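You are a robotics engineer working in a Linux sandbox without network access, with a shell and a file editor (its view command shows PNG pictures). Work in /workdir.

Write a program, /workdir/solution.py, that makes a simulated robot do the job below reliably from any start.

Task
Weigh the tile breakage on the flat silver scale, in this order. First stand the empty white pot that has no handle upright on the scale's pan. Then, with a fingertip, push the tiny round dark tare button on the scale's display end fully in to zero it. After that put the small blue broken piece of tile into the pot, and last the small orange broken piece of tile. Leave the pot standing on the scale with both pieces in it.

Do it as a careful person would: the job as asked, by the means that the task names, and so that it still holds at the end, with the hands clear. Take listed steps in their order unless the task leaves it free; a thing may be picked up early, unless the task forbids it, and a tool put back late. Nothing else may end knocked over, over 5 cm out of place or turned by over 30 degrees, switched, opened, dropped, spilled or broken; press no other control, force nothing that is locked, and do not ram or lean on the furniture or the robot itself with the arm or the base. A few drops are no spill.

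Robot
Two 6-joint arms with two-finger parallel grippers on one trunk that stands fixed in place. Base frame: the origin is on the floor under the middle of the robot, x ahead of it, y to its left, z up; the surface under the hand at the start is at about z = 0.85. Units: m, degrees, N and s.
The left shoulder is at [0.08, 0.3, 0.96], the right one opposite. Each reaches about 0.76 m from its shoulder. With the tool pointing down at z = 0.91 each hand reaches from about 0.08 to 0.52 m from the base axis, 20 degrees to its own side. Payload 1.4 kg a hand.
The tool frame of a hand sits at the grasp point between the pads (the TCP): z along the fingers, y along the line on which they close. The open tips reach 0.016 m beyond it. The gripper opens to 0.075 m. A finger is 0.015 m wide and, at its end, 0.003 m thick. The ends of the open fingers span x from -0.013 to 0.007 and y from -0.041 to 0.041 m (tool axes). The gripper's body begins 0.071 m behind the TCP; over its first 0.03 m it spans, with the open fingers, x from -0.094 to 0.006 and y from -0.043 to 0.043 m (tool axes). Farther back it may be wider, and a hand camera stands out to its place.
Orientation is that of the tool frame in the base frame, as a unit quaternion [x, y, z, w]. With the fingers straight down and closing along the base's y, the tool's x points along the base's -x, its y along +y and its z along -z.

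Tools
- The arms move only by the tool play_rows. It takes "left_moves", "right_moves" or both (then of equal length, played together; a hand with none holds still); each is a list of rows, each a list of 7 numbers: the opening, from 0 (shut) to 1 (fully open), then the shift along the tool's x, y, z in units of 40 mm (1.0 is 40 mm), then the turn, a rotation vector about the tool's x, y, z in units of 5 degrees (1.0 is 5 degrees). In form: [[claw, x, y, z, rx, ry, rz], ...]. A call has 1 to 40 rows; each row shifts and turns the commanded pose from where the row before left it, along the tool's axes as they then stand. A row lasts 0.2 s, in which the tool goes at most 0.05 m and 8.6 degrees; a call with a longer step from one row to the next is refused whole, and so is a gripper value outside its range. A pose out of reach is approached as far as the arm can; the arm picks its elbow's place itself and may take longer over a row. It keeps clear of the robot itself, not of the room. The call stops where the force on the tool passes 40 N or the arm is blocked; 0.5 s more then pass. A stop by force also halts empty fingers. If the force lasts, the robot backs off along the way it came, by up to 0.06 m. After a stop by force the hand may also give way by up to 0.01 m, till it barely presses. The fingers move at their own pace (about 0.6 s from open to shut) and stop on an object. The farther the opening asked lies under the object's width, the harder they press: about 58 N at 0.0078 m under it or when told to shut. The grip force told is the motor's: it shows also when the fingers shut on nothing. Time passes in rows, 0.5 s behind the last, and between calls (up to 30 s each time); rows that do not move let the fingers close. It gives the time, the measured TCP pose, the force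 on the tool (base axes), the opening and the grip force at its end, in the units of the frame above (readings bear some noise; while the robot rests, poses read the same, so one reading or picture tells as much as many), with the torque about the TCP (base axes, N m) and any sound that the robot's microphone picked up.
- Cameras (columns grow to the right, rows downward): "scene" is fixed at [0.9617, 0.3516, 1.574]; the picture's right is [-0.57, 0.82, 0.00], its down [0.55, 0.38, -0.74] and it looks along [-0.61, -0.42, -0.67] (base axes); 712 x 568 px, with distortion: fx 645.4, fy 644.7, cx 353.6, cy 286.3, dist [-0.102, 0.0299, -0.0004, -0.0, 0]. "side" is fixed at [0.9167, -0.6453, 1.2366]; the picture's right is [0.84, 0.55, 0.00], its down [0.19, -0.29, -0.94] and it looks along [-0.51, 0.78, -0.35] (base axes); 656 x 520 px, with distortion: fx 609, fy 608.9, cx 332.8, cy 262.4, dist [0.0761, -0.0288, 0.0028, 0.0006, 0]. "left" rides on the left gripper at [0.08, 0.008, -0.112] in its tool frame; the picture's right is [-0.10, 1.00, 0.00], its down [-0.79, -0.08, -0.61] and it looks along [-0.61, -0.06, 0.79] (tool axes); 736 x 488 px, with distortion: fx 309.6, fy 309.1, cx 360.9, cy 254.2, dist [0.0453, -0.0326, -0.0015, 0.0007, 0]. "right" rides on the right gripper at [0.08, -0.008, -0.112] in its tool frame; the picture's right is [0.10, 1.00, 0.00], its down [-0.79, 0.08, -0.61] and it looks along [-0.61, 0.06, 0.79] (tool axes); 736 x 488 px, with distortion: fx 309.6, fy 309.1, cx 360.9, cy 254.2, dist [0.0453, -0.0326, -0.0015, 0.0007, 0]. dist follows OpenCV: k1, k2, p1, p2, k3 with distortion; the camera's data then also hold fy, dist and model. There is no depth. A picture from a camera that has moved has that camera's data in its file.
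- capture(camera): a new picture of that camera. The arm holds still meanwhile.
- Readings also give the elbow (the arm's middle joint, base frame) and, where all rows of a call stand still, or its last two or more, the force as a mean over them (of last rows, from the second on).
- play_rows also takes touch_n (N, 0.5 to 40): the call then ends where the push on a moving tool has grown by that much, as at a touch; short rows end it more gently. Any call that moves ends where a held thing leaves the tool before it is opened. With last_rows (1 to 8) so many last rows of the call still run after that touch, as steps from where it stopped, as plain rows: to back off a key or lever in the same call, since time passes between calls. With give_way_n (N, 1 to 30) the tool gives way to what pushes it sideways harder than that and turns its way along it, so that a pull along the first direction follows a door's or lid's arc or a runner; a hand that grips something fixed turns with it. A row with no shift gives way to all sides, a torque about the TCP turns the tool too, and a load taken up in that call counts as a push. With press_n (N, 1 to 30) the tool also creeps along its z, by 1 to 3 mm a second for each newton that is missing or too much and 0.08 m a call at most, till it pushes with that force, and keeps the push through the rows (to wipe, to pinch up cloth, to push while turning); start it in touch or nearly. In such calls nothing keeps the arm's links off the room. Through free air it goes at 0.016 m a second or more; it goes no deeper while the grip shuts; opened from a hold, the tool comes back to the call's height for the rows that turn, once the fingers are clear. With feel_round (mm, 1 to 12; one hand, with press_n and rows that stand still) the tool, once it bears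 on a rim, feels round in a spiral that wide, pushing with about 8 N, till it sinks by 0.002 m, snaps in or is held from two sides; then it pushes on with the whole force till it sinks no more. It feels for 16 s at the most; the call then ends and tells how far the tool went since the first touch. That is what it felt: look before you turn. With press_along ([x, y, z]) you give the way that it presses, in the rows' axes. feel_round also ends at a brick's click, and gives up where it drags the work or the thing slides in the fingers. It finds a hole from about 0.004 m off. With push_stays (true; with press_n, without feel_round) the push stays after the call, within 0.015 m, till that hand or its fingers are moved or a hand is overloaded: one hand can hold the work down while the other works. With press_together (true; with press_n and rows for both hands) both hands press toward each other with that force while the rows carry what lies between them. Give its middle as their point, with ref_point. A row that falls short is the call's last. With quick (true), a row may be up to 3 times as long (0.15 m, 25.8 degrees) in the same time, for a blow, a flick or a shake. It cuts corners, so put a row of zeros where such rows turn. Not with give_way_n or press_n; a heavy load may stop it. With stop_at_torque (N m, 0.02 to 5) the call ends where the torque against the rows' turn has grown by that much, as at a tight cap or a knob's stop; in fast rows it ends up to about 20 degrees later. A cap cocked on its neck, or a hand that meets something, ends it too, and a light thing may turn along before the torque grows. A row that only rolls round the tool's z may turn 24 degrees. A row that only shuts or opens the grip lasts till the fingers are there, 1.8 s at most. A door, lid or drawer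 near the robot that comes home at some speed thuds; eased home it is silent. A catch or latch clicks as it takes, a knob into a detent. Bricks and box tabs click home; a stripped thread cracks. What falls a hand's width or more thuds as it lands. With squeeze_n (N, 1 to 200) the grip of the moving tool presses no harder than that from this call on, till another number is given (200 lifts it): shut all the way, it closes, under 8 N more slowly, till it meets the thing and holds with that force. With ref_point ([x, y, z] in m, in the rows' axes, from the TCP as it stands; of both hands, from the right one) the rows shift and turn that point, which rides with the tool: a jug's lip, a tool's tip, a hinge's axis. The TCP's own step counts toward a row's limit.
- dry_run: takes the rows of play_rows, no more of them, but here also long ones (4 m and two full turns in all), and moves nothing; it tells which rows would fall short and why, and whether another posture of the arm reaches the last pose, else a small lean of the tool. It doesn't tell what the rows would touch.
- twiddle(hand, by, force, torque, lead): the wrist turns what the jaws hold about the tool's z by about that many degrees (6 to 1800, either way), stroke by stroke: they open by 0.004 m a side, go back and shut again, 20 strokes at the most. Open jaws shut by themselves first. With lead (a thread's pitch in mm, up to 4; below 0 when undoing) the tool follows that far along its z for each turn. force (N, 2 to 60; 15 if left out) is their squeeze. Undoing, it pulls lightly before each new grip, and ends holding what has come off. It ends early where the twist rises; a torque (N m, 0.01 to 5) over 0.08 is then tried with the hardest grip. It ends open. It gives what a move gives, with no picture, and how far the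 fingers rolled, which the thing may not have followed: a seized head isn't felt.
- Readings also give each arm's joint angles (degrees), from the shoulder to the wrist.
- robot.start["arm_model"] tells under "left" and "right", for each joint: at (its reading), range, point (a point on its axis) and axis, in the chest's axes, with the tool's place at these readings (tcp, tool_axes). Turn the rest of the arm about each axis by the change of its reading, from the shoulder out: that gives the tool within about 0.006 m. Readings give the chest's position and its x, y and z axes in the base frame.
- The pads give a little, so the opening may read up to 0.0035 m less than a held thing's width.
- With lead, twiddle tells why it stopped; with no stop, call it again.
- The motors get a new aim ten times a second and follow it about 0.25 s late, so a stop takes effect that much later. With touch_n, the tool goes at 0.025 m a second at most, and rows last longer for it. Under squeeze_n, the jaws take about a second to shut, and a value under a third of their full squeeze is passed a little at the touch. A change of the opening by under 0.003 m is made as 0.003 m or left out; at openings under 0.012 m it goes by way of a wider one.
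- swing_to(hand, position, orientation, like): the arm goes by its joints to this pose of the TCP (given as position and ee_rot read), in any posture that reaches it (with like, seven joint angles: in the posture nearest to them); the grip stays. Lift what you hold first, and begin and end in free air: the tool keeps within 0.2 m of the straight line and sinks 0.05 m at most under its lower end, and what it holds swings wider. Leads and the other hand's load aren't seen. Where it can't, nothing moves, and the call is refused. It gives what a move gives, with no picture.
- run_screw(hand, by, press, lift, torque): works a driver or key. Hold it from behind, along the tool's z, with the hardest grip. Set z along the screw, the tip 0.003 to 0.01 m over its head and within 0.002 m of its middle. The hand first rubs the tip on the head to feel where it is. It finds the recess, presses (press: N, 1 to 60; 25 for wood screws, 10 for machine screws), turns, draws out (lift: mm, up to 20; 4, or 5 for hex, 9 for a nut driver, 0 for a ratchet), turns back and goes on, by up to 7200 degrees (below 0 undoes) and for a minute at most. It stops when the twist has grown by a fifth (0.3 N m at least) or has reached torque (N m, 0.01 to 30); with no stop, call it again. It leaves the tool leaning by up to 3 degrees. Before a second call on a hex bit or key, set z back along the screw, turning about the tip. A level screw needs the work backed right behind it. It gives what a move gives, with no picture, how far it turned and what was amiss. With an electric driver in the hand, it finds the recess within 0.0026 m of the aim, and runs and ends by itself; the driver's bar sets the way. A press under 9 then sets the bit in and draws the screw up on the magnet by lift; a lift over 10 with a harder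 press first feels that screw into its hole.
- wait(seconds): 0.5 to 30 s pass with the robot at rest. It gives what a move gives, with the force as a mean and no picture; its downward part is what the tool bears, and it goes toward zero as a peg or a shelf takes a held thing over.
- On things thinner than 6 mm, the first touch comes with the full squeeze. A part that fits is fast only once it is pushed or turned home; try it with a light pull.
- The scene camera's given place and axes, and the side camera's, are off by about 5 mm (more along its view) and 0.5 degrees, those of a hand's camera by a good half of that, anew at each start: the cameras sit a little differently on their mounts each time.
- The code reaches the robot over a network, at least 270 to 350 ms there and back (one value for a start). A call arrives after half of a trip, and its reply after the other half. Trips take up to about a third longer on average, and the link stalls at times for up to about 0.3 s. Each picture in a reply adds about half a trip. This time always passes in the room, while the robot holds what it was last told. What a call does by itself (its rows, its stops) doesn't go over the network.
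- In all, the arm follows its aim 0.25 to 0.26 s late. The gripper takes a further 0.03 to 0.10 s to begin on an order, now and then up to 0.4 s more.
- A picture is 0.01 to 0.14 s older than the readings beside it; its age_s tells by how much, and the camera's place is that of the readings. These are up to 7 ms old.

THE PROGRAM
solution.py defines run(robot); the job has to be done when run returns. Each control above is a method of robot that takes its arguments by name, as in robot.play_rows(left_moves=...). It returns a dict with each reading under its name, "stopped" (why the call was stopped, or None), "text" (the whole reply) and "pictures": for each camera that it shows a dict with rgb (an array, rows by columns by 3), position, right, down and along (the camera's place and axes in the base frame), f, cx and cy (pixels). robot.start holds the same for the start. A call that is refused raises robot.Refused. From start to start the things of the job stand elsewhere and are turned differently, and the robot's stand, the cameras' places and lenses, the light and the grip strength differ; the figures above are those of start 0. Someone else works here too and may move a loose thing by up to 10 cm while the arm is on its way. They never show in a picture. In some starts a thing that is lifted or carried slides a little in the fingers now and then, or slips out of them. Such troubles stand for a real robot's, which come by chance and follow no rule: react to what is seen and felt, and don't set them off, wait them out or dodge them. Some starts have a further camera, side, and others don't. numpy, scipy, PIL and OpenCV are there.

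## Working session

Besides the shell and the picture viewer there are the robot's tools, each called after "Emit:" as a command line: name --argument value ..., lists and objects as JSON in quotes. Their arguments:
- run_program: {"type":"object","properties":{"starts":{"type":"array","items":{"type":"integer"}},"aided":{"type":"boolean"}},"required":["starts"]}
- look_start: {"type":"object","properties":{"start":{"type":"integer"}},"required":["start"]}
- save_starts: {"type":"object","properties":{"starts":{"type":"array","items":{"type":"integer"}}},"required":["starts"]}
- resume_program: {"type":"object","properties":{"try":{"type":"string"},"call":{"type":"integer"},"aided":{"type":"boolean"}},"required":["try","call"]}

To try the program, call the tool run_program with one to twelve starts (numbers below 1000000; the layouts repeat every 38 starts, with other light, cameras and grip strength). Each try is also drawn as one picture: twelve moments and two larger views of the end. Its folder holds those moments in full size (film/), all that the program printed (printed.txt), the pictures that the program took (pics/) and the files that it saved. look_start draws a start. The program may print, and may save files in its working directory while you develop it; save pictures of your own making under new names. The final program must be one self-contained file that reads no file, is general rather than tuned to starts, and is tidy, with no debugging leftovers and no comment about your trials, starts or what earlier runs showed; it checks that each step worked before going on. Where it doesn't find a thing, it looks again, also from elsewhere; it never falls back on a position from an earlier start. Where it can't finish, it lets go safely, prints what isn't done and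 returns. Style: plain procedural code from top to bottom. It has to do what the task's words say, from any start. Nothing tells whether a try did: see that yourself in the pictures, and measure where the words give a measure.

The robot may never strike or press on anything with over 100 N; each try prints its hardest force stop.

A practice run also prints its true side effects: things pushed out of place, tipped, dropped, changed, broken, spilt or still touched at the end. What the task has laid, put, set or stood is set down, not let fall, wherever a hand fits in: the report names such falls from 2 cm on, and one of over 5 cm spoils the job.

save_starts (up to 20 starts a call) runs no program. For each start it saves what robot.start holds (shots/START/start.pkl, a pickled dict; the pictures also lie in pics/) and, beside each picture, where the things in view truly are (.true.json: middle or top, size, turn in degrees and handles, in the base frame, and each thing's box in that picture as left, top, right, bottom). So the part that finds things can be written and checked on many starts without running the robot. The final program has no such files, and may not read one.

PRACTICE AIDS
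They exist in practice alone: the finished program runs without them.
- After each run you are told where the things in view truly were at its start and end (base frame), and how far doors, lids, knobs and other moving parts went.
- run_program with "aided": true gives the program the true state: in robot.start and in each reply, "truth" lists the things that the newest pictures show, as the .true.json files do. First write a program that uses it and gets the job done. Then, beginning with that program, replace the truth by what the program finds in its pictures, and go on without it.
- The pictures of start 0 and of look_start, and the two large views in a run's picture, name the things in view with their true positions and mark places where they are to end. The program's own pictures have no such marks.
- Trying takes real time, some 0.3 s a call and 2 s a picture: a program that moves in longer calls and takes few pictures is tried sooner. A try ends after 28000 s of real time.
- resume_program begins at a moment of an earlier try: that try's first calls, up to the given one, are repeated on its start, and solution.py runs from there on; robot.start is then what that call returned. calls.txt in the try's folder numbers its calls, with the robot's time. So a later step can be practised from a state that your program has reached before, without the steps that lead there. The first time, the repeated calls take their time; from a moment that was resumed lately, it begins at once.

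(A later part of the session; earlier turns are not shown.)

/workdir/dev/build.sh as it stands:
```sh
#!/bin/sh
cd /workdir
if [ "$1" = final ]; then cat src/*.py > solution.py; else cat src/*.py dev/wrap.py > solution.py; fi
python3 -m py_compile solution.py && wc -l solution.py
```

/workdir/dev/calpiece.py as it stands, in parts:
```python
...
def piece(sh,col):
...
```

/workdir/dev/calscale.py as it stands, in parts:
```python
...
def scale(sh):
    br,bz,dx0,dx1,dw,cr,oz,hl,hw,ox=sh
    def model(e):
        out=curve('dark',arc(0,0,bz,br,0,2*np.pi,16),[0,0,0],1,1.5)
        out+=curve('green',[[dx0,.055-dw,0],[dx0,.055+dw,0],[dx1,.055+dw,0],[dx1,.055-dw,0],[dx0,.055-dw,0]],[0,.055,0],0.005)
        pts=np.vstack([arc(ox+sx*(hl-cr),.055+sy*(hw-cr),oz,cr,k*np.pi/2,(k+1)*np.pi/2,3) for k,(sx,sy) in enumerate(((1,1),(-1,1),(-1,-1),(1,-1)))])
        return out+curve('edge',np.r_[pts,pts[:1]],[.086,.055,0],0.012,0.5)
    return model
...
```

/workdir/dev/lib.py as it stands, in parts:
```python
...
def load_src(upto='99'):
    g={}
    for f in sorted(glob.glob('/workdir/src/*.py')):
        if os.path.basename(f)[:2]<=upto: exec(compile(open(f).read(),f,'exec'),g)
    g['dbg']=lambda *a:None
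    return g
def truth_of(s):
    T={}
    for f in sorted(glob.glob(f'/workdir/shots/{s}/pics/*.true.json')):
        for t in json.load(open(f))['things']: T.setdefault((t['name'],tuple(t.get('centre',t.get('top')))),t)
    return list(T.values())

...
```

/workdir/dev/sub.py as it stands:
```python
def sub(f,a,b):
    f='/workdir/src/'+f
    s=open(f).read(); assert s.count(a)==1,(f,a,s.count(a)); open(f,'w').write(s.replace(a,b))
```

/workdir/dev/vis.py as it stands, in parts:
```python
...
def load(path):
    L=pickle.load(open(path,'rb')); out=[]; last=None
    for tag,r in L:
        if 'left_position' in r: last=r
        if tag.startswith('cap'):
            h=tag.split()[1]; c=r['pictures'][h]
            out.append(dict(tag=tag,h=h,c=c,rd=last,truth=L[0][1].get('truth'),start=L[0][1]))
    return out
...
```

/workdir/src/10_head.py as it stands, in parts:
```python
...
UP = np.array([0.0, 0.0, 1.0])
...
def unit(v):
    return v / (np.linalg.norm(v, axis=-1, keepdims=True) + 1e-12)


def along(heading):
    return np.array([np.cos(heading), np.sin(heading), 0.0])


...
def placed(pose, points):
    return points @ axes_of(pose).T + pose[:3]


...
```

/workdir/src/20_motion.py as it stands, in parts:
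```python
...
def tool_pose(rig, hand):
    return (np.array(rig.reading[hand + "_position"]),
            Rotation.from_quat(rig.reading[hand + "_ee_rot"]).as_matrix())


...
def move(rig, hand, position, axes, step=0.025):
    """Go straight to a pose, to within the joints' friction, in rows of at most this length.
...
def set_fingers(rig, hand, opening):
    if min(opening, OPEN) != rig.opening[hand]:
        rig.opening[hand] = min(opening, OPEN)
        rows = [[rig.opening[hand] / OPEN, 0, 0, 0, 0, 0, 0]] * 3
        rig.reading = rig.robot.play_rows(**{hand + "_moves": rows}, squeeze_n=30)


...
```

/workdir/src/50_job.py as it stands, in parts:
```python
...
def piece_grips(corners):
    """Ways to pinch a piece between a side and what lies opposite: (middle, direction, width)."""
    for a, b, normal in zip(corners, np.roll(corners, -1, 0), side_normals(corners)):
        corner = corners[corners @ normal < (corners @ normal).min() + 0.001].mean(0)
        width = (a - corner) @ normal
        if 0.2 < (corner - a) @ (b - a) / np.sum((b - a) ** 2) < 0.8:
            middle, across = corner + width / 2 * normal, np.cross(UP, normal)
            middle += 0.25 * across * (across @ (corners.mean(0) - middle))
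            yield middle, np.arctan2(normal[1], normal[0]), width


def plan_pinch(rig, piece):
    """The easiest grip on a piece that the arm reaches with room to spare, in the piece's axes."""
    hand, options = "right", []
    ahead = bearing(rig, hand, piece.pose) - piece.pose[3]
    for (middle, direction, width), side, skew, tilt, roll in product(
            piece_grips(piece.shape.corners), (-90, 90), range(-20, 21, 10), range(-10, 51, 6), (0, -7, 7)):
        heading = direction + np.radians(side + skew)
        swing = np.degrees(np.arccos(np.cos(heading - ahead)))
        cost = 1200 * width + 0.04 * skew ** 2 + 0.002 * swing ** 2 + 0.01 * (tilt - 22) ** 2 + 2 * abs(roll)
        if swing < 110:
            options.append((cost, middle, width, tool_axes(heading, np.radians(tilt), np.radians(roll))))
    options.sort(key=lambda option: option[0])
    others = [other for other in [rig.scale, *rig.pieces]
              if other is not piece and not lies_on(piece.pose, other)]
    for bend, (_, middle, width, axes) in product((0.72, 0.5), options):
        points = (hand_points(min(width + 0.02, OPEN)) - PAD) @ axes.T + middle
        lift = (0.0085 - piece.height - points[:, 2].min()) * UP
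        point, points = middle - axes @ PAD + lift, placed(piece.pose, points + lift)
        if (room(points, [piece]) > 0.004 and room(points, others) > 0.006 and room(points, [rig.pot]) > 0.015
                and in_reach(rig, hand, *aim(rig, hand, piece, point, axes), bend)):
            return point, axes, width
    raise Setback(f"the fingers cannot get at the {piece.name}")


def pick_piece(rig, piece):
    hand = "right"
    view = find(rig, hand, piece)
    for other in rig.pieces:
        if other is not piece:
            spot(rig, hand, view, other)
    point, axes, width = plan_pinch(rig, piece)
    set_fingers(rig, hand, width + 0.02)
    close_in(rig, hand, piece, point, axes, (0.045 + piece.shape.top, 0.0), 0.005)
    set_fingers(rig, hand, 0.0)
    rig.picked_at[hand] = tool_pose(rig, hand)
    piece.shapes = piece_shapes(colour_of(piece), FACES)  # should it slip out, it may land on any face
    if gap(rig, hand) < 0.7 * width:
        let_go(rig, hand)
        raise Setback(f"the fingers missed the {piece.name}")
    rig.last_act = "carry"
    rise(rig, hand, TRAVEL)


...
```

```bash
cd /workdir && python3 - <<'E'
import sys; sys.path.insert(0,'dev')
from sub import sub
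sub('50_job.py','''(0.045 + piece.shape.top, 0.0), 0.005)
    set_fingers(rig, hand, 0.0)
''','''(0.045 + piece.shape.top, 0.0), 0.005)
    position, axes = tool_pose(rig, hand)
    too_high = position[2] - placed(piece.pose, point)[2]
    if too_high > 0.001:  # a pinch on the upper edge alone does not hold
        move(rig, hand, position - too_high * UP, axes)
    set_fingers(rig, hand, 0.0)
''')
E
dev/build.sh; cat > dev/potmoves.py <<'E'
"""potmoves.py PATTERN: where the left camera shows the pot on each look from above, in runs with a pot setback"""
import sys,glob,json,cv2,numpy as np
sys.path.insert(0,'/workdir/dev')
from lib import load_src
G=load_src()
pot=G['make_thing']('pot',[G['make_shape'](G['pot_outline'],G['arc'](0*G['UP'],0.052)[:-1])],G['POT_HEIGHT'],0.003,1)
for d in sorted(glob.glob(f'/workdir/runs/{sys.argv[1]}')):
    if 'pot is no longer' not in open(d+'/printed.txt').read(): continue
    out=[]
    for f in sorted(glob.glob(d+'/pics/*_left.png'))[1:]:
        j=json.load(open(f[:-4]+'.json')); j['rgb']=cv2.imread(f)[...,::-1].copy()
        v=G['make_view'](j); v.tool=(v.position,None)
        cells=np.array([[x,y,0.85] for x in(0.43,0.62) for y in(0.1,0.3)])
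        p,q,_=G['best_first'](G['search'](v,pot,cells,2))[0]
        out.append(f'{f[-12:-9]}:({p[0]*100:.0f},{p[1]*100:.0f})' if q>0.5 else f[-12:-9]+':-')
    print(d[-3:],*out)
E
timeout 550 python3 dev/potmoves.py '02[2-5]_start*'
```

```text
1122 solution.py
307 016:(49,27) 021:(49,28) 023:(49,28) 027:(49,27) 071:- 074:- 080:- 082:-
309 017:(53,13) 022:(53,14) 025:(53,14) 029:(53,13) 071:- 076:- 081:- 085:-
316 017:(46,27) 022:(49,22) 030:(48,21) 032:(48,22) 037:- 041:- 044:-
319 017:(54,27) 022:- 025:(53,27) 029:- 067:- 072:- 075:- 078:-
324 017:(44,29) 022:(44,29) 025:(51,28) 033:(51,27) 036:(51,27) 041:(51,27) 045:(51,28) 049:(51,28)
328 017:(51,27) 022:(49,22) 028:(49,22) 031:(49,22) 036:(49,22) 042:- 045:-
329 016:(49,27) 021:(50,27) 026:- 029:- 069:(49,2) 074:(50,2) 079:(50,2) 083:(50,1)
334 017:(45,28) 022:(45,28) 025:(45,28) 028:(45,28) 066:- 069:- 073:- 076:-
337 017:(52,29) 022:- 028:(58,26) 031:(58,25) 036:- 039:- 043:-
```

```bash
cd /workdir && python3 - <<'E'
import cv2,numpy as np,glob
rows=[]
for r,k in (('022_start307',71),('022_start309',71),('023_start319',67),('024_start329',69),('024_start334',66)):
    fs=[f for f in sorted(glob.glob(f'runs/{r}/pics/*_right.png')) if int(f[-13:-10])<k][-4:]
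    t=[]
    for f in fs:
        im=cv2.resize(cv2.rotate(cv2.imread(f),cv2.ROTATE_180)[60:488,100:636],None,fx=0.6,fy=0.6,interpolation=cv2.INTER_AREA)
        cv2.putText(im,r[-3:]+' '+f[-13:-10],(5,20),0,0.6,(0,255,255),2); t.append(im)
    rows.append(np.hstack(t))
cv2.imwrite('dev/m1.png',np.vstack(rows))
E
```

```text
(no output)
```

Emit:
run_program --starts '[373,361,377,374,350,359]' --aided true

```text
start 373: the program ran to its end; ended at 279 s after 149 calls; force stops 0; side effects: none; picture: runs/027_start373/film.png
truly, at the start (base frame, m): mixing pot middle [0.59, 0.167, 0.908], turned -103.0 degrees; kitchen scale pan top [0.608, -0.1, 0.868], turned -90.0 degrees; kitchen scale tare button middle [0.504, -0.155, 0.869], slid to -0.0 (shut 0.0, open 0.002); broken tile piece middle [0.552, -0.265, 0.859], turned -151.0 degrees; broken tile piece middle [0.613, -0.372, 0.859], turned -76.0 degrees; kitchen scale middle [0.59, -0.1, 0.859], turned -90.0 degrees; tool drawer middle [0.688, 0.425, 0.698], slid to 0.0 (shut 0.0, open 0.36); cloth drawer middle [0.688, -0.12, 0.698], slid to 0.0 (shut 0.0, open 0.36); sanding block middle [0.8, -0.42, 0.865], turned -5.0 degrees; flower tile middle [0.82, -0.2, 0.859], turned -92.0 degrees; hand mould middle [0.84, 0.27, 0.867], turned -90.0 degrees
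truly, at the end (base frame, m): mixing pot middle [0.617, -0.096, 0.926], turned -137.0 degrees; kitchen scale pan top [0.608, -0.1, 0.868], turned -90.0 degrees; kitchen scale tare button middle [0.504, -0.155, 0.869], slid to -0.0 (shut 0.0, open 0.002); broken tile piece middle [0.634, -0.099, 0.899], turned -95.0 degrees
truly, parts that move: kitchen scale tare button slides from 0 (shut) to 2 (open) mm: -0 at the start, -0 to 2 on the way, -0 at the end; tool drawer slides from 0 (shut) to 360 (open) mm: 0 at the start, 0 to 0 on the way, 0 at the end; cloth drawer slides from 0 (shut) to 360 (open) mm: 0 at the start, 0 to 0 on the way, 0 at the end; sample drawer slides from 0 (shut) to 360 (open) mm: 0 at the start, 0 to 0 on the way, 0 at the end
Setback: the fingers missed the orange piece

start 361: the program ran to its end; ended at 236 s after 124 calls; force stops 0; side effects: none; picture: runs/027_start361/film.png
truly, at the start (base frame, m): mixing pot middle [0.596, 0.229, 0.908], turned -69.0 degrees; kitchen scale pan top [0.608, -0.05, 0.868], turned -90.0 degrees; kitchen scale tare button middle [0.504, -0.105, 0.869], slid to -0.0 (shut 0.0, open 0.002); broken tile piece middle [0.578, -0.252, 0.859], turned 180.0 degrees; broken tile piece middle [0.688, -0.262, 0.859], turned 158.0 degrees; kitchen scale middle [0.59, -0.05, 0.859], turned -90.0 degrees; tool drawer middle [0.688, 0.475, 0.698], slid to 0.0 (shut 0.0, open 0.36); sanding block middle [0.8, -0.37, 0.865], turned -5.0 degrees; cloth drawer middle [0.688, -0.07, 0.698], slid to 0.0 (shut 0.0, open 0.36); sample drawer middle [0.688, -0.54, 0.698], slid to 0.0 (shut 0.0, open 0.36); sponge middle [0.79, -0.5, 0.866]; hand mould middle [0.84, 0.32, 0.867], turned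 -90.0 degrees; flower tile middle [0.82, -0.15, 0.859], turned -92.0 degrees
truly, at the end (base frame, m): mixing pot middle [0.614, -0.049, 0.926], turned -104.0 degrees; kitchen scale tare button middle [0.504, -0.105, 0.869], slid to -0.0 (shut 0.0, open 0.002); broken tile piece middle [0.614, -0.047, 0.899], turned -162.0 degrees
truly, parts that move: kitchen scale tare button slides from 0 (shut) to 2 (open) mm: -0 at the start, -0 to 2 on the way, -0 at the end; tool drawer slides from 0 (shut) to 360 (open) mm: 0 at the start, 0 to 0 on the way, 0 at the end; cloth drawer slides from 0 (shut) to 360 (open) mm: 0 at the start, 0 to 0 on the way, 0 at the end; sample drawer slides from 0 (shut) to 360 (open) mm: 0 at the start, 0 to 0 on the way, 0 at the end

start 377: the program ran to its end; ended at 252 s after 134 calls; force stops 0; side effects: none; picture: runs/027_start377/film.png
truly, at the start (base frame, m): mixing pot middle [0.503, 0.227, 0.908], turned -173.0 degrees; kitchen scale pan top [0.558, 0.0, 0.868], turned -90.0 degrees; kitchen scale tare button middle [0.454, -0.055, 0.869], slid to -0.0 (shut 0.0, open 0.002); broken tile piece middle [0.491, -0.146, 0.859], turned -161.0 degrees; broken tile piece middle [0.63, -0.296, 0.859], turned 46.0 degrees; kitchen scale middle [0.54, 0.0, 0.859], turned -90.0 degrees; sanding block middle [0.75, -0.32, 0.865], turned -5.0 degrees; sample drawer middle [0.638, -0.49, 0.698], slid to 0.0 (shut 0.0, open 0.36); sponge middle [0.74, -0.45, 0.866]; paint brush middle [0.57, -0.65, 0.858], turned -85.0 degrees; cloth drawer middle [0.638, -0.02, 0.698], slid to 0.0 (shut 0.0, open 0.36); flower tile middle [0.77, -0.1, 0.859], turned -92.0 degrees; tool drawer middle [0.638, 0.525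, 0.698], slid to 0.0 (shut 0.0, open 0.36)
truly, at the end (base frame, m): mixing pot middle [0.566, 0.001, 0.926], turned 167.0 degrees; kitchen scale pan top [0.558, 0.0, 0.868], turned -90.0 degrees; kitchen scale tare button middle [0.454, -0.055, 0.869], slid to -0.0 (shut 0.0, open 0.002); broken tile piece middle [0.565, 0.011, 0.899], turned 49.0 degrees; paint brush middle [0.57, -0.65, 0.858], turned -85.0 degrees
truly, parts that move: kitchen scale tare button slides from 0 (shut) to 2 (open) mm: -0 at the start, -0 to 2 on the way, -0 at the end; sample drawer slides from 0 (shut) to 360 (open) mm: 0 at the start, 0 to 0 on the way, 0 at the end; cloth drawer slides from 0 (shut) to 360 (open) mm: 0 at the start, 0 to 0 on the way, 0 at the end; tool drawer slides from 0 (shut) to 360 (open) mm: 0 at the start, 0 to 0 on the way, 0 at the end
Setback: the pot is no longer where it was

start 374: the program ran to its end; ended at 250 s after 133 calls; force stops 0; side effects: none; picture: runs/027_start374/film.png
truly, at the start (base frame, m): mixing pot middle [0.606, 0.139, 0.908], turned -152.0 degrees; kitchen scale pan top [0.608, -0.05, 0.868], turned -90.0 degrees; kitchen scale tare button middle [0.504, -0.105, 0.869], slid to -0.0 (shut 0.0, open 0.002); broken tile piece middle [0.49, -0.249, 0.859], turned -169.0 degrees; broken tile piece middle [0.631, -0.301, 0.859], turned -57.0 degrees; kitchen scale middle [0.59, -0.05, 0.859], turned -90.0 degrees; tool drawer middle [0.688, 0.475, 0.698], slid to 0.0 (shut 0.0, open 0.36); sanding block middle [0.8, -0.37, 0.865], turned -5.0 degrees; cloth drawer middle [0.688, -0.07, 0.698], slid to 0.0 (shut 0.0, open 0.36); sample drawer middle [0.688, -0.54, 0.698], slid to 0.0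 (shut 0.0, open 0.36); sponge middle [0.79, -0.5, 0.866]; hand mould middle [0.84, 0.32, 0.867], turned -90.0 degrees
truly, at the end (base frame, m): mixing pot middle [0.615, -0.044, 0.926], turned -167.0 degrees; kitchen scale pan top [0.608, -0.05, 0.868], turned -90.0 degrees; kitchen scale tare button middle [0.504, -0.105, 0.869], slid to -0.0 (shut 0.0, open 0.002); broken tile piece middle [0.62, -0.059, 0.881], turned -142.0 degrees; broken tile piece middle [0.617, -0.035, 0.899], turned 12.0 degrees
truly, parts that move: kitchen scale tare button slides from 0 (shut) to 2 (open) mm: -0 at the start, -0 to 2 on the way, -0 at the end; tool drawer slides from 0 (shut) to 360 (open) mm: 0 at the start, 0 to 0 on the way, 0 at the end; cloth drawer slides from 0 (shut) to 360 (open) mm: 0 at the start, 0 to 0 on the way, 0 at the end; sample drawer slides from 0 (shut) to 360 (open) mm: 0 at the start, 0 to 0 on the way, 0 at the end
Setback: the pot is no longer where it was

start 350: the program ran to its end; ended at 235 s after 128 calls; force stops 0; side effects: none; picture: runs/027_start350/film.png
truly, at the start (base frame, m): mixing pot middle [0.515, 0.182, 0.908], turned -26.0 degrees; kitchen scale pan top [0.558, -0.1, 0.868], turned -90.0 degrees; kitchen scale tare button middle [0.454, -0.155, 0.869], slid to -0.0 (shut 0.0, open 0.002); broken tile piece middle [0.598, -0.261, 0.859], turned 17.0 degrees; broken tile piece middle [0.628, -0.349, 0.859], turned -137.0 degrees; kitchen scale middle [0.54, -0.1, 0.859], turned -90.0 degrees; tool drawer middle [0.638, 0.425, 0.698], slid to 0.0 (shut 0.0, open 0.36); cloth drawer middle [0.638, -0.12, 0.698], slid to 0.0 (shut 0.0, open 0.36); sanding block middle [0.75, -0.42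, 0.865], turned -5.0 degrees; flower tile middle [0.77, -0.2, 0.859], turned -92.0 degrees; hand mould middle [0.79, 0.27, 0.867], turned -90.0 degrees; sample drawer middle [0.638, -0.59, 0.698], slid to 0.0 (shut 0.0, open 0.36); unpressed blue-faced cake middle [0.77, 0.5, 0.863], turned -87.0 degrees; sponge middle [0.74, -0.55, 0.866]
truly, at the end (base frame, m): mixing pot middle [0.566, -0.098, 0.926], turned -59.0 degrees; kitchen scale pan top [0.558, -0.1, 0.868], turned -90.0 degrees; kitchen scale tare button middle [0.454, -0.155, 0.869], slid to -0.0 (shut 0.0, open 0.002); broken tile piece middle [0.567, -0.099, 0.899], turned -151.0 degrees
truly, parts that move: kitchen scale tare button slides from 0 (shut) to 2 (open) mm: -0 at the start, -0 to 2 on the way, -0 at the end; tool drawer slides from 0 (shut) to 360 (open) mm: 0 at the start, 0 to 0 on the way, 0 at the end; cloth drawer slides from 0 (shut) to 360 (open) mm: 0 at the start, 0 to 0 on the way, 0 at the end; sample drawer slides from 0 (shut) to 360 (open) mm: 0 at the start, 0 to 0 on the way, 0 at the end

start 359: the program ran to its end; ended at 237 s after 132 calls; force stops 0; side effects: none; picture: runs/027_start359/film.png
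truly, at the start (base frame, m): mixing pot middle [0.523, 0.214, 0.908], turned -88.0 degrees; kitchen scale pan top [0.608, -0.05, 0.868], turned -90.0 degrees; kitchen scale tare button middle [0.504, -0.105, 0.869], slid to -0.0 (shut 0.0, open 0.002); broken tile piece middle [0.531, -0.297, 0.859], turned -132.0 degrees; broken tile piece middle [0.688, -0.308, 0.859], turned 30.0 degrees; kitchen scale middle [0.59, -0.05, 0.859], turned -90.0 degrees; sanding block middle [0.8, -0.37, 0.865], turned -5.0 degrees; cloth drawer middle [0.688, -0.07, 0.698], slid to 0.0 (shut 0.0, open 0.36); sample drawer middle [0.688, -0.54, 0.698], slid to 0.0 (shut 0.0, open 0.36); sponge middle [0.79, -0.5, 0.866]; flower tile middle [0.82, -0.15, 0.859], turned -92.0 degrees
truly, at the end (base frame, m): mixing pot middle [0.615, -0.046, 0.926], turned -118.0 degrees; kitchen scale pan top [0.608, -0.05, 0.868], turned -90.0 degrees; kitchen scale tare button middle [0.504, -0.105, 0.869], slid to -0.0 (shut 0.0, open 0.002); broken tile piece middle [0.606, -0.034, 0.899], turned 41.0 degrees
truly, parts that move: kitchen scale tare button slides from 0 (shut) to 2 (open) mm: -0 at the start, -0 to 2 on the way, -0 at the end; cloth drawer slides from 0 (shut) to 360 (open) mm: 0 at the start, 0 to 0 on the way, 0 at the end; sample drawer slides from 0 (shut) to 360 (open) mm: 0 at the start, 0 to 0 on the way, 0 at the end; tool drawer slides from 0 (shut) to 360 (open) mm: 0 at the start, 0 to 0 on the way, 0 at the end
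```

```bash
cd /workdir && python3 dev/grips.py '027_start*'; grep -n -E "plan_pinch|set_fingers|close_in|SETBACK|HEARD|follow" runs/027_start373/notes.txt | tail -22 | cut -c1-170; cat dev/calls.py
```

```text
350 093 blue q0.68 tip [ 6 -2 -7] close dir   90 tilt  25 heading x +0.9
350 128 oran q0.72 tip [ 3  3 -7] close dir   80 tilt  37 heading x -0.8
359 087 blue q0.73 tip [ 7  1 -7] close dir   90 tilt  22 heading x -0.9
359 132 oran q0.72 tip [11  0 -7] close dir   79 tilt  44 heading x +0.7
361 087 blue q0.70 tip [ 6  2 -8] close dir   91 tilt  20 heading x -0.9
361 123 oran q0.72 tip [ 3  2 -6] close dir   91 tilt  43 heading x -0.7
373 085 blue q0.70 tip [ 6  1 -6] close dir   90 tilt  20 heading x -0.9
373 127 oran q0.69 tip [ 8 -1 -5] close dir  100 tilt  38 heading x +0.8
373 150 oran q0.82 tip [-8 -5 -8] close dir   27 tilt  43 heading x -0.3
374 097 blue q0.72 tip [ 6  0 -4] close dir   90 tilt  20 heading x -0.9
374 130 oran q0.66 tip [ 7  1 -6] close dir  100 tilt  42 heading x +0.7
377 099 blue q0.69 tip [ 5  2 -5] close dir   90 tilt  20 heading x -0.9
377 134 oran q0.67 tip [ 9 -2 -4] close dir   89 tilt  39 heading x +0.8
48:[68] fit follow blue q 0.71 moved [0.4, 1.4, -0.0] yaw 0.1 lean [-0.8, 1.0]
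49:[68] close_in blue piece tilt 19
50:[69] set_fingers right 0.0 0.0426
53:[74] fit follow pot q 0.85 moved [4.7, -7.3, 1.0] yaw -0.0 lean [-1.6, 0.2]
54:[79] fit follow pot q 0.88 moved [1.5, -3.6, 0.1] yaw -0.0 lean [-1.4, 0.0]
55:[79] close_in pot tilt 47
57:[83] HEARD ['heard: thud']
65:[91] plan_pinch open 0.0438 tilt 38 roll 0 dir 100
66:[95] fit follow orange q 0.69 moved [-8.1, 2.3, -3.2] yaw -0.5 lean [-1.0, 2.4]
67:[100] fit follow orange q 0.69 moved [0.1, -1.1, 0.4] yaw 0.2 lean [-0.7, 2.8]
68:[102] fit follow orange q 0.69 moved [-0.7, -0.2, -0.1] yaw -0.4 lean [-1.2, 2.6]
69:[105] fit follow orange q 0.69 moved [-0.7, -0.8, 0.1] yaw 0.3 lean [-0.4, 2.9]
70:[105] close_in orange piece tilt 37
71:[106] set_fingers right 0.0 0.0
88:[117] plan_pinch open 0.0577 tilt 44 roll 0 dir -152
89:[120] fit follow orange q 0.85 moved [1.5, -0.5, -2.5] yaw 0.6 lean [-0.4, -0.3]
90:[125] fit follow orange q 0.82 moved [0.3, 2.0, 1.3] yaw 0.4 lean [-0.4, -0.6]
91:[125] close_in orange piece tilt 43
92:[126] set_fingers right 0.0 0.0571
95:[132] fit follow pot q 0.84 moved [6.3, -9.2, 0.7] yaw -0.0 lean [-1.8, 0.2]
96:[137] fit follow pot q 0.83 moved [0.5, -2.2, 0.7] yaw -0.0 lean [-1.5, 0.1]
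97:[137] close_in pot tilt 49
import sys,pickle,numpy as np
from scipy.spatial.transform import Rotation as R
L=pickle.load(open(f'/workdir/runs/{sys.argv[1]}/log.pkl','rb')); a,b=int(sys.argv[2]),int(sys.argv[3])
for i,(n,k,r) in enumerate(L):
    if not a<=i<=b: continue
    if n=='capture': print(i,'cap',k['camera']); continue
    if n=='start': continue
    h='left' if 'left_moves' in k else 'right'; m=np.array(k.get(h+'_moves',[[0]*7]))
    A=R.from_quat(r[h+'_ee_rot']).as_matrix()
    extra=[l for l in r['text'].split('chest axes')[1].split('\n')[1:] if l.strip()]
    print(i,h[0],len(m),'rows len %.0f turn %.0f'%(np.linalg.norm(m[:,1:4],axis=1).sum()*40,np.linalg.norm(m[:,4:],axis=1).sum()*5),'p',r[h+'_position'],'tilt %.0f hd %.0f'%(np.degrees(np.arccos(-A[2,2])),np.degrees(np.arctan2(-A[0,1],A[1,1]))),'gap',r[h+'_finger_gap'],'F',r[h+'_wrist_force'],'q',np.round(r[h+'_joint angles']).astype(int).tolist(),*[e[:150] for e in extra])
```

View /workdir/dev/m1.png

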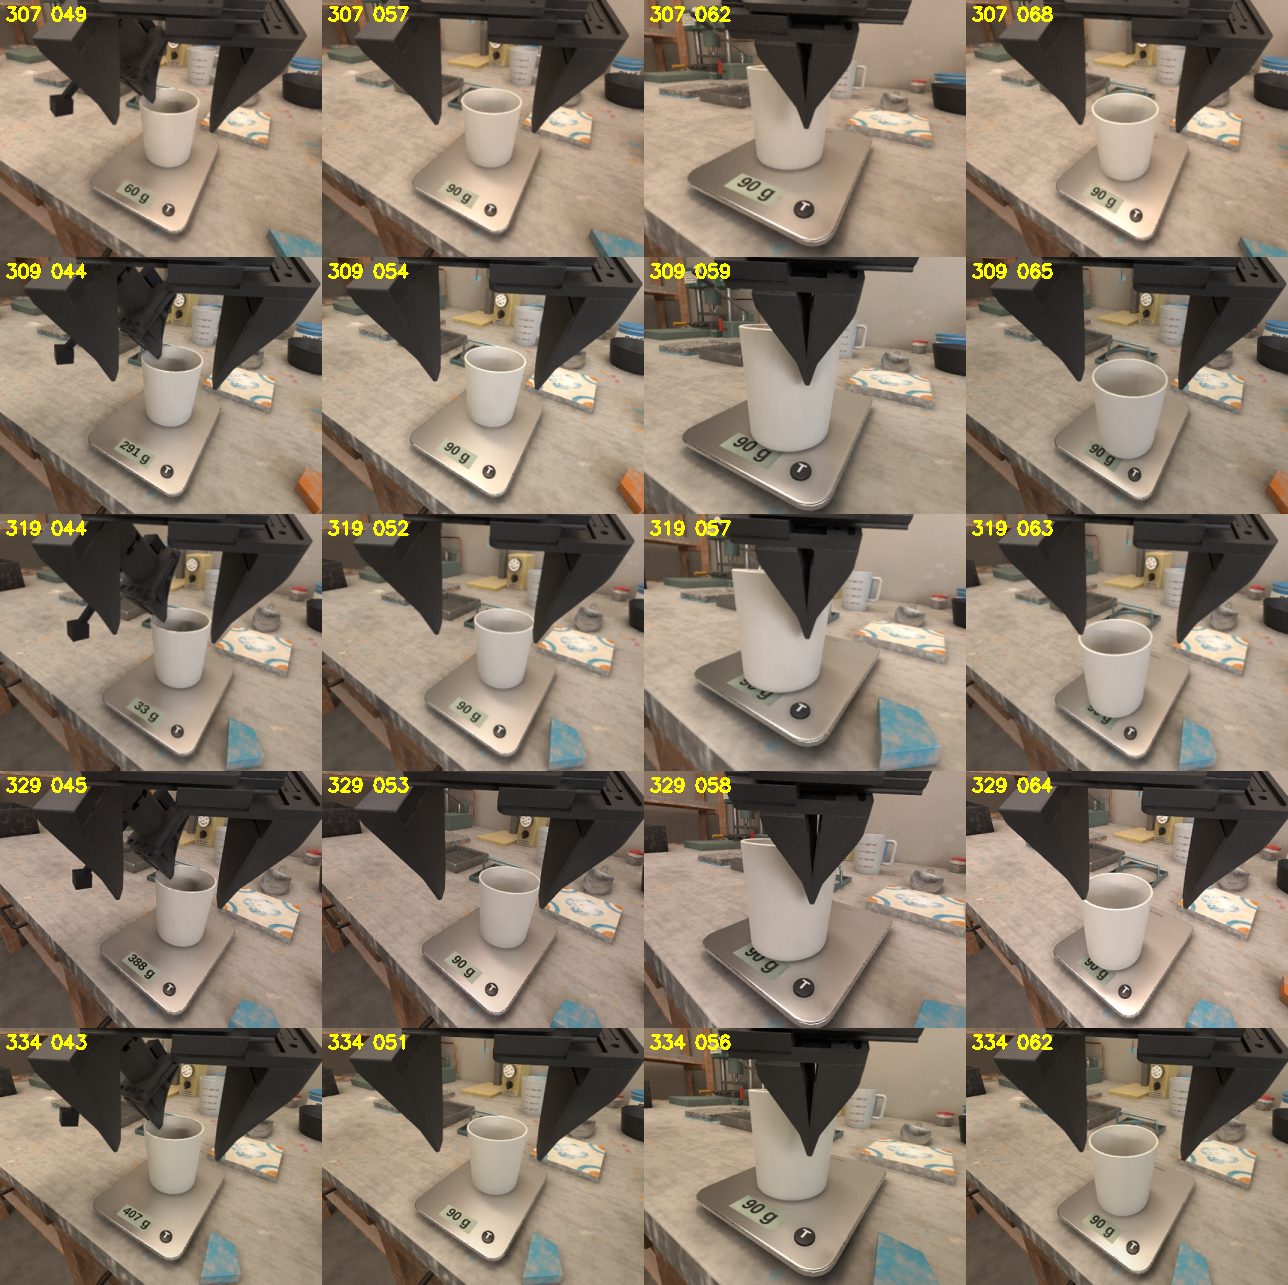

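```bash
cd /workdir && python3 - <<'E'
import sys; sys.path.insert(0,'dev')
from sub import sub
sub('50_job.py','''    """Ways to pinch a piece between a side and what lies opposite: (middle, direction, width)."""''',
'''    """Ways to pinch a piece between a side and the corner opposite: (corner, side's direction, width)."""''')
sub('50_job.py','''        width = (a - corner) @ normal
        if 0.2 < (corner - a) @ (b - a) / np.sum((b - a) ** 2) < 0.8:
            middle, across = corner + width / 2 * normal, np.cross(UP, normal)
            middle += 0.25 * across * (across @ (corners.mean(0) - middle))
            yield middle, np.arctan2(normal[1], normal[0]), width
''','''        if 0.2 < (corner - a) @ (b - a) / np.sum((b - a) ** 2) < 0.8:
            inwards = 0.1 * unit(b - a) * (unit(b - a) @ (corners.mean(0) - corner))
            yield corner + inwards, np.arctan2(normal[1], normal[0]), (a - corner) @ normal
''')
sub('50_job.py','''    for (middle, direction, width), side, skew, tilt, roll in product(''','''    for (corner, direction, width), side, skew, tilt, roll in product(''')
sub('50_job.py','''        heading = direction + np.radians(side + skew)
''','''        # One pad stays on the corner: between two slanting sides the piece would be squeezed out.
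        middle = corner + width / 2 * along(direction + np.radians(skew))
        heading = direction + np.radians(side + skew)
''')
E
dev/build.sh; cat dev/tplan.py; python3 - <<'E'
import pickle,glob,numpy as np
for d in sorted(glob.glob('/workdir/runs/027_*')):
    L=pickle.load(open(d+'/log.pkl','rb'))
    for i,(n,k,r) in enumerate(L):
        if n=='play_rows' and 'right_moves' in k and len(k['right_moves'])==1 and L[i-1][0]=='capture' and L[i+1][1].get('squeeze_n') and r['right_position'][2]<0.9:
            p=[x[2] for x in L[:i] if x[0]=='play_rows'][-1]
            print(d[-3:],i,'asked %.1f'%(np.linalg.norm(k['right_moves'][0][1:4])*40),'went',np.round((np.array(r['right_position'])-p['right_position'])*1000,1))
E
```

```text
1122 solution.py
import sys; sys.path.insert(0,'/workdir/dev')
from lib import *
G=load_src(); globals().update(G)
print([(np.round(m*1000,1),round(np.degrees(d)),round(w*1000,1)) for m,d,w in piece_grips(PIECE)])
print(np.round(pot_grip(0,np.radians(44))[0],4),np.round(pot_grip(0,np.radians(44))[1],3))
for s in range(38):
    st=pickle.load(open(f'/workdir/shots/{s}/start.pkl','rb')); rig=make_rig(SimpleNamespace(start=st))
    T=truth_of(s); pc=sorted([t for t in T if 'piece' in t['name']],key=lambda t:t['centre'][0])
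    sc=[t for t in T if t['name']=='kitchen scale'][0]
    rig.scale.pose=np.r_[sc['centre'][:2],.868,0,0,0]; rig.pot.pose=np.r_[placed(rig.scale.pose,PAN_MIDDLE+0.115*UP),0,0,0]
    for p,t in zip(rig.pieces,pc): p.pose=np.r_[t['centre'][:2],.868,np.radians(t['yaw']-3),0,0]
    out=[]
    for p in rig.pieces:
        t0=time.time()
        try:
            pt,ax,op=plan_pinch(rig,p); A=axes_of(p.pose)@ax
            hd=np.degrees(np.arctan2(A[1,1],A[0,1])-np.pi/2-bearing(rig,'right',p.pose))
            out.append('op %2.0f tilt %2.0f roll %2.0f dir %4.0f swing %4.0f (%.1fs)'%(op*1000,np.degrees(np.arccos(-ax[2,2])),np.degrees(np.arcsin(ax[2,1])),np.degrees(np.arctan2(ax[1,1],ax[0,1]))%180,(hd+180)%360-180,time.time()-t0))
        except Setback as e: out.append('FAIL %.1fs'%(time.time()-t0))
        rig.pieces=rig.pieces[1:]
    if any("FAIL" in o or "op 64 tilt 2" not in o for o in out): print(s," | ".join(out))
374 79 asked 2.4 went [ 0.4 -0.6 -1.1]
377 80 asked 2.3 went [-0.8  0.6 -1.3]
377 111 asked 1.5 went [0.  0.2 0. ]
```

```bash
cd /workdir && cat > dev/tplan2.py <<'E'
import sys; sys.path.insert(0,'/workdir/dev')
from lib import *
from collections import Counter
from multiprocessing import Pool
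def load(f):
    g={}; exec(open(f).read(),g); return g
GS=[load('/workdir/dev/final_v1.py'),load_src()]
def one(a):
    s,k=a; res=[]
    for G in GS:
        rng=np.random.default_rng(s*100+k); along,UP=G['along'],G['UP']
        st=pickle.load(open(f'/workdir/shots/{s}/start.pkl','rb')); rig=G['make_rig'](SimpleNamespace(start=st))
        T=truth_of(s); pc=sorted([t for t in T if 'piece' in t['name']],key=lambda t:t['centre'][0])
        sc=[t for t in T if t['name']=='kitchen scale'][0]
        rig.scale.pose=np.r_[sc['centre'][:2],.868,0,0,0]; rig.pot.pose=np.r_[G['placed'](rig.scale.pose,G['PAN_MIDDLE']+0.115*UP),0,0,0]
        for p,t in zip(rig.pieces,pc): p.pose=np.r_[t['centre'][:2],.868,np.radians(t['yaw']-3) if k==0 else rng.uniform(0,6.28),0,0]
        rig.leans['right']=rng.normal(0,0.025,2)*(k>0)
        out=[]
        for p in rig.pieces:
            try:
                pt,ax,op=G['plan_pinch'](rig,p); out.append((round(op*1000),int(round(np.degrees(np.arctan2(ax[1,1],ax[0,1]))%180,-1))))
            except G['Setback']: out.append('FAIL')
            rig.pieces=rig.pieces[1:]
        res.append(out)
    return a,res
if __name__=='__main__':
    R=Pool(4).map(one,[(s,k) for s in range(38) for k in range(6)])
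    for i in(0,1):
        print(['old','new'][i],'as laid',Counter(o for a,r in R if a[1]==0 for o in r[i]),'\n  turned',Counter(o for a,r in R if a[1]>0 for o in r[i]))
    print([(a,r) for a,r in R if 'FAIL' in r[1] or 'FAIL' in r[0]])
E
nproc; OMP_NUM_THREADS=1 timeout 560 python3 dev/tplan2.py
```

```text
2
old as laid Counter({(44, 90): 69, (44, 100): 4, (58, 30): 2, (44, 80): 1}) 
  turned Counter({(44, 90): 325, (58, 30): 30, (44, 100): 12, (44, 80): 10, (63, 170): 2, (44, 110): 1})
new as laid Counter({(44, 90): 69, (44, 100): 4, (58, 30): 2, (44, 80): 1}) 
  turned Counter({(44, 90): 324, (58, 30): 29, (44, 100): 13, (44, 80): 11, (63, 170): 2, (44, 110): 1})
[]
```

```bash
cd /workdir && dev/build.sh final && cp solution.py dev/final_v2.py && diff dev/final_v1.py solution.py; awk 'length>112{print FNR": "length}' solution.py
```

```text
1062 solution.py
839c839
<     """Ways to pinch a piece between a side and what lies opposite: (middle, direction, width)."""
---
>     """Ways to pinch a piece between a side and the corner opposite: (corner, side's direction, width)."""
842d841
<         width = (a - corner) @ normal
844,846c843,844
<             middle, across = corner + width / 2 * normal, np.cross(UP, normal)
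<             middle += 0.25 * across * (across @ (corners.mean(0) - middle))
<             yield middle, np.arctan2(normal[1], normal[0]), width
---
>             inwards = 0.1 * unit(b - a) * (unit(b - a) @ (corners.mean(0) - corner))
>             yield corner + inwards, np.arctan2(normal[1], normal[0]), (a - corner) @ normal
853c851
<     for (middle, direction, width), side, skew, tilt, roll in product(
---
>     for (corner, direction, width), side, skew, tilt, roll in product(
854a853,854
>         # One pad stays on the corner: between two slanting sides the piece would be squeezed out.
>         middle = corner + width / 2 * along(direction + np.radians(skew))
881a882,885
>     position, axes = tool_pose(rig, hand)
>     too_high = position[2] - placed(piece.pose, point)[2]
>     if too_high > 0.001:  # a pinch on the upper edge alone does not hold
>         move(rig, hand, position - too_high * UP, axes)
```

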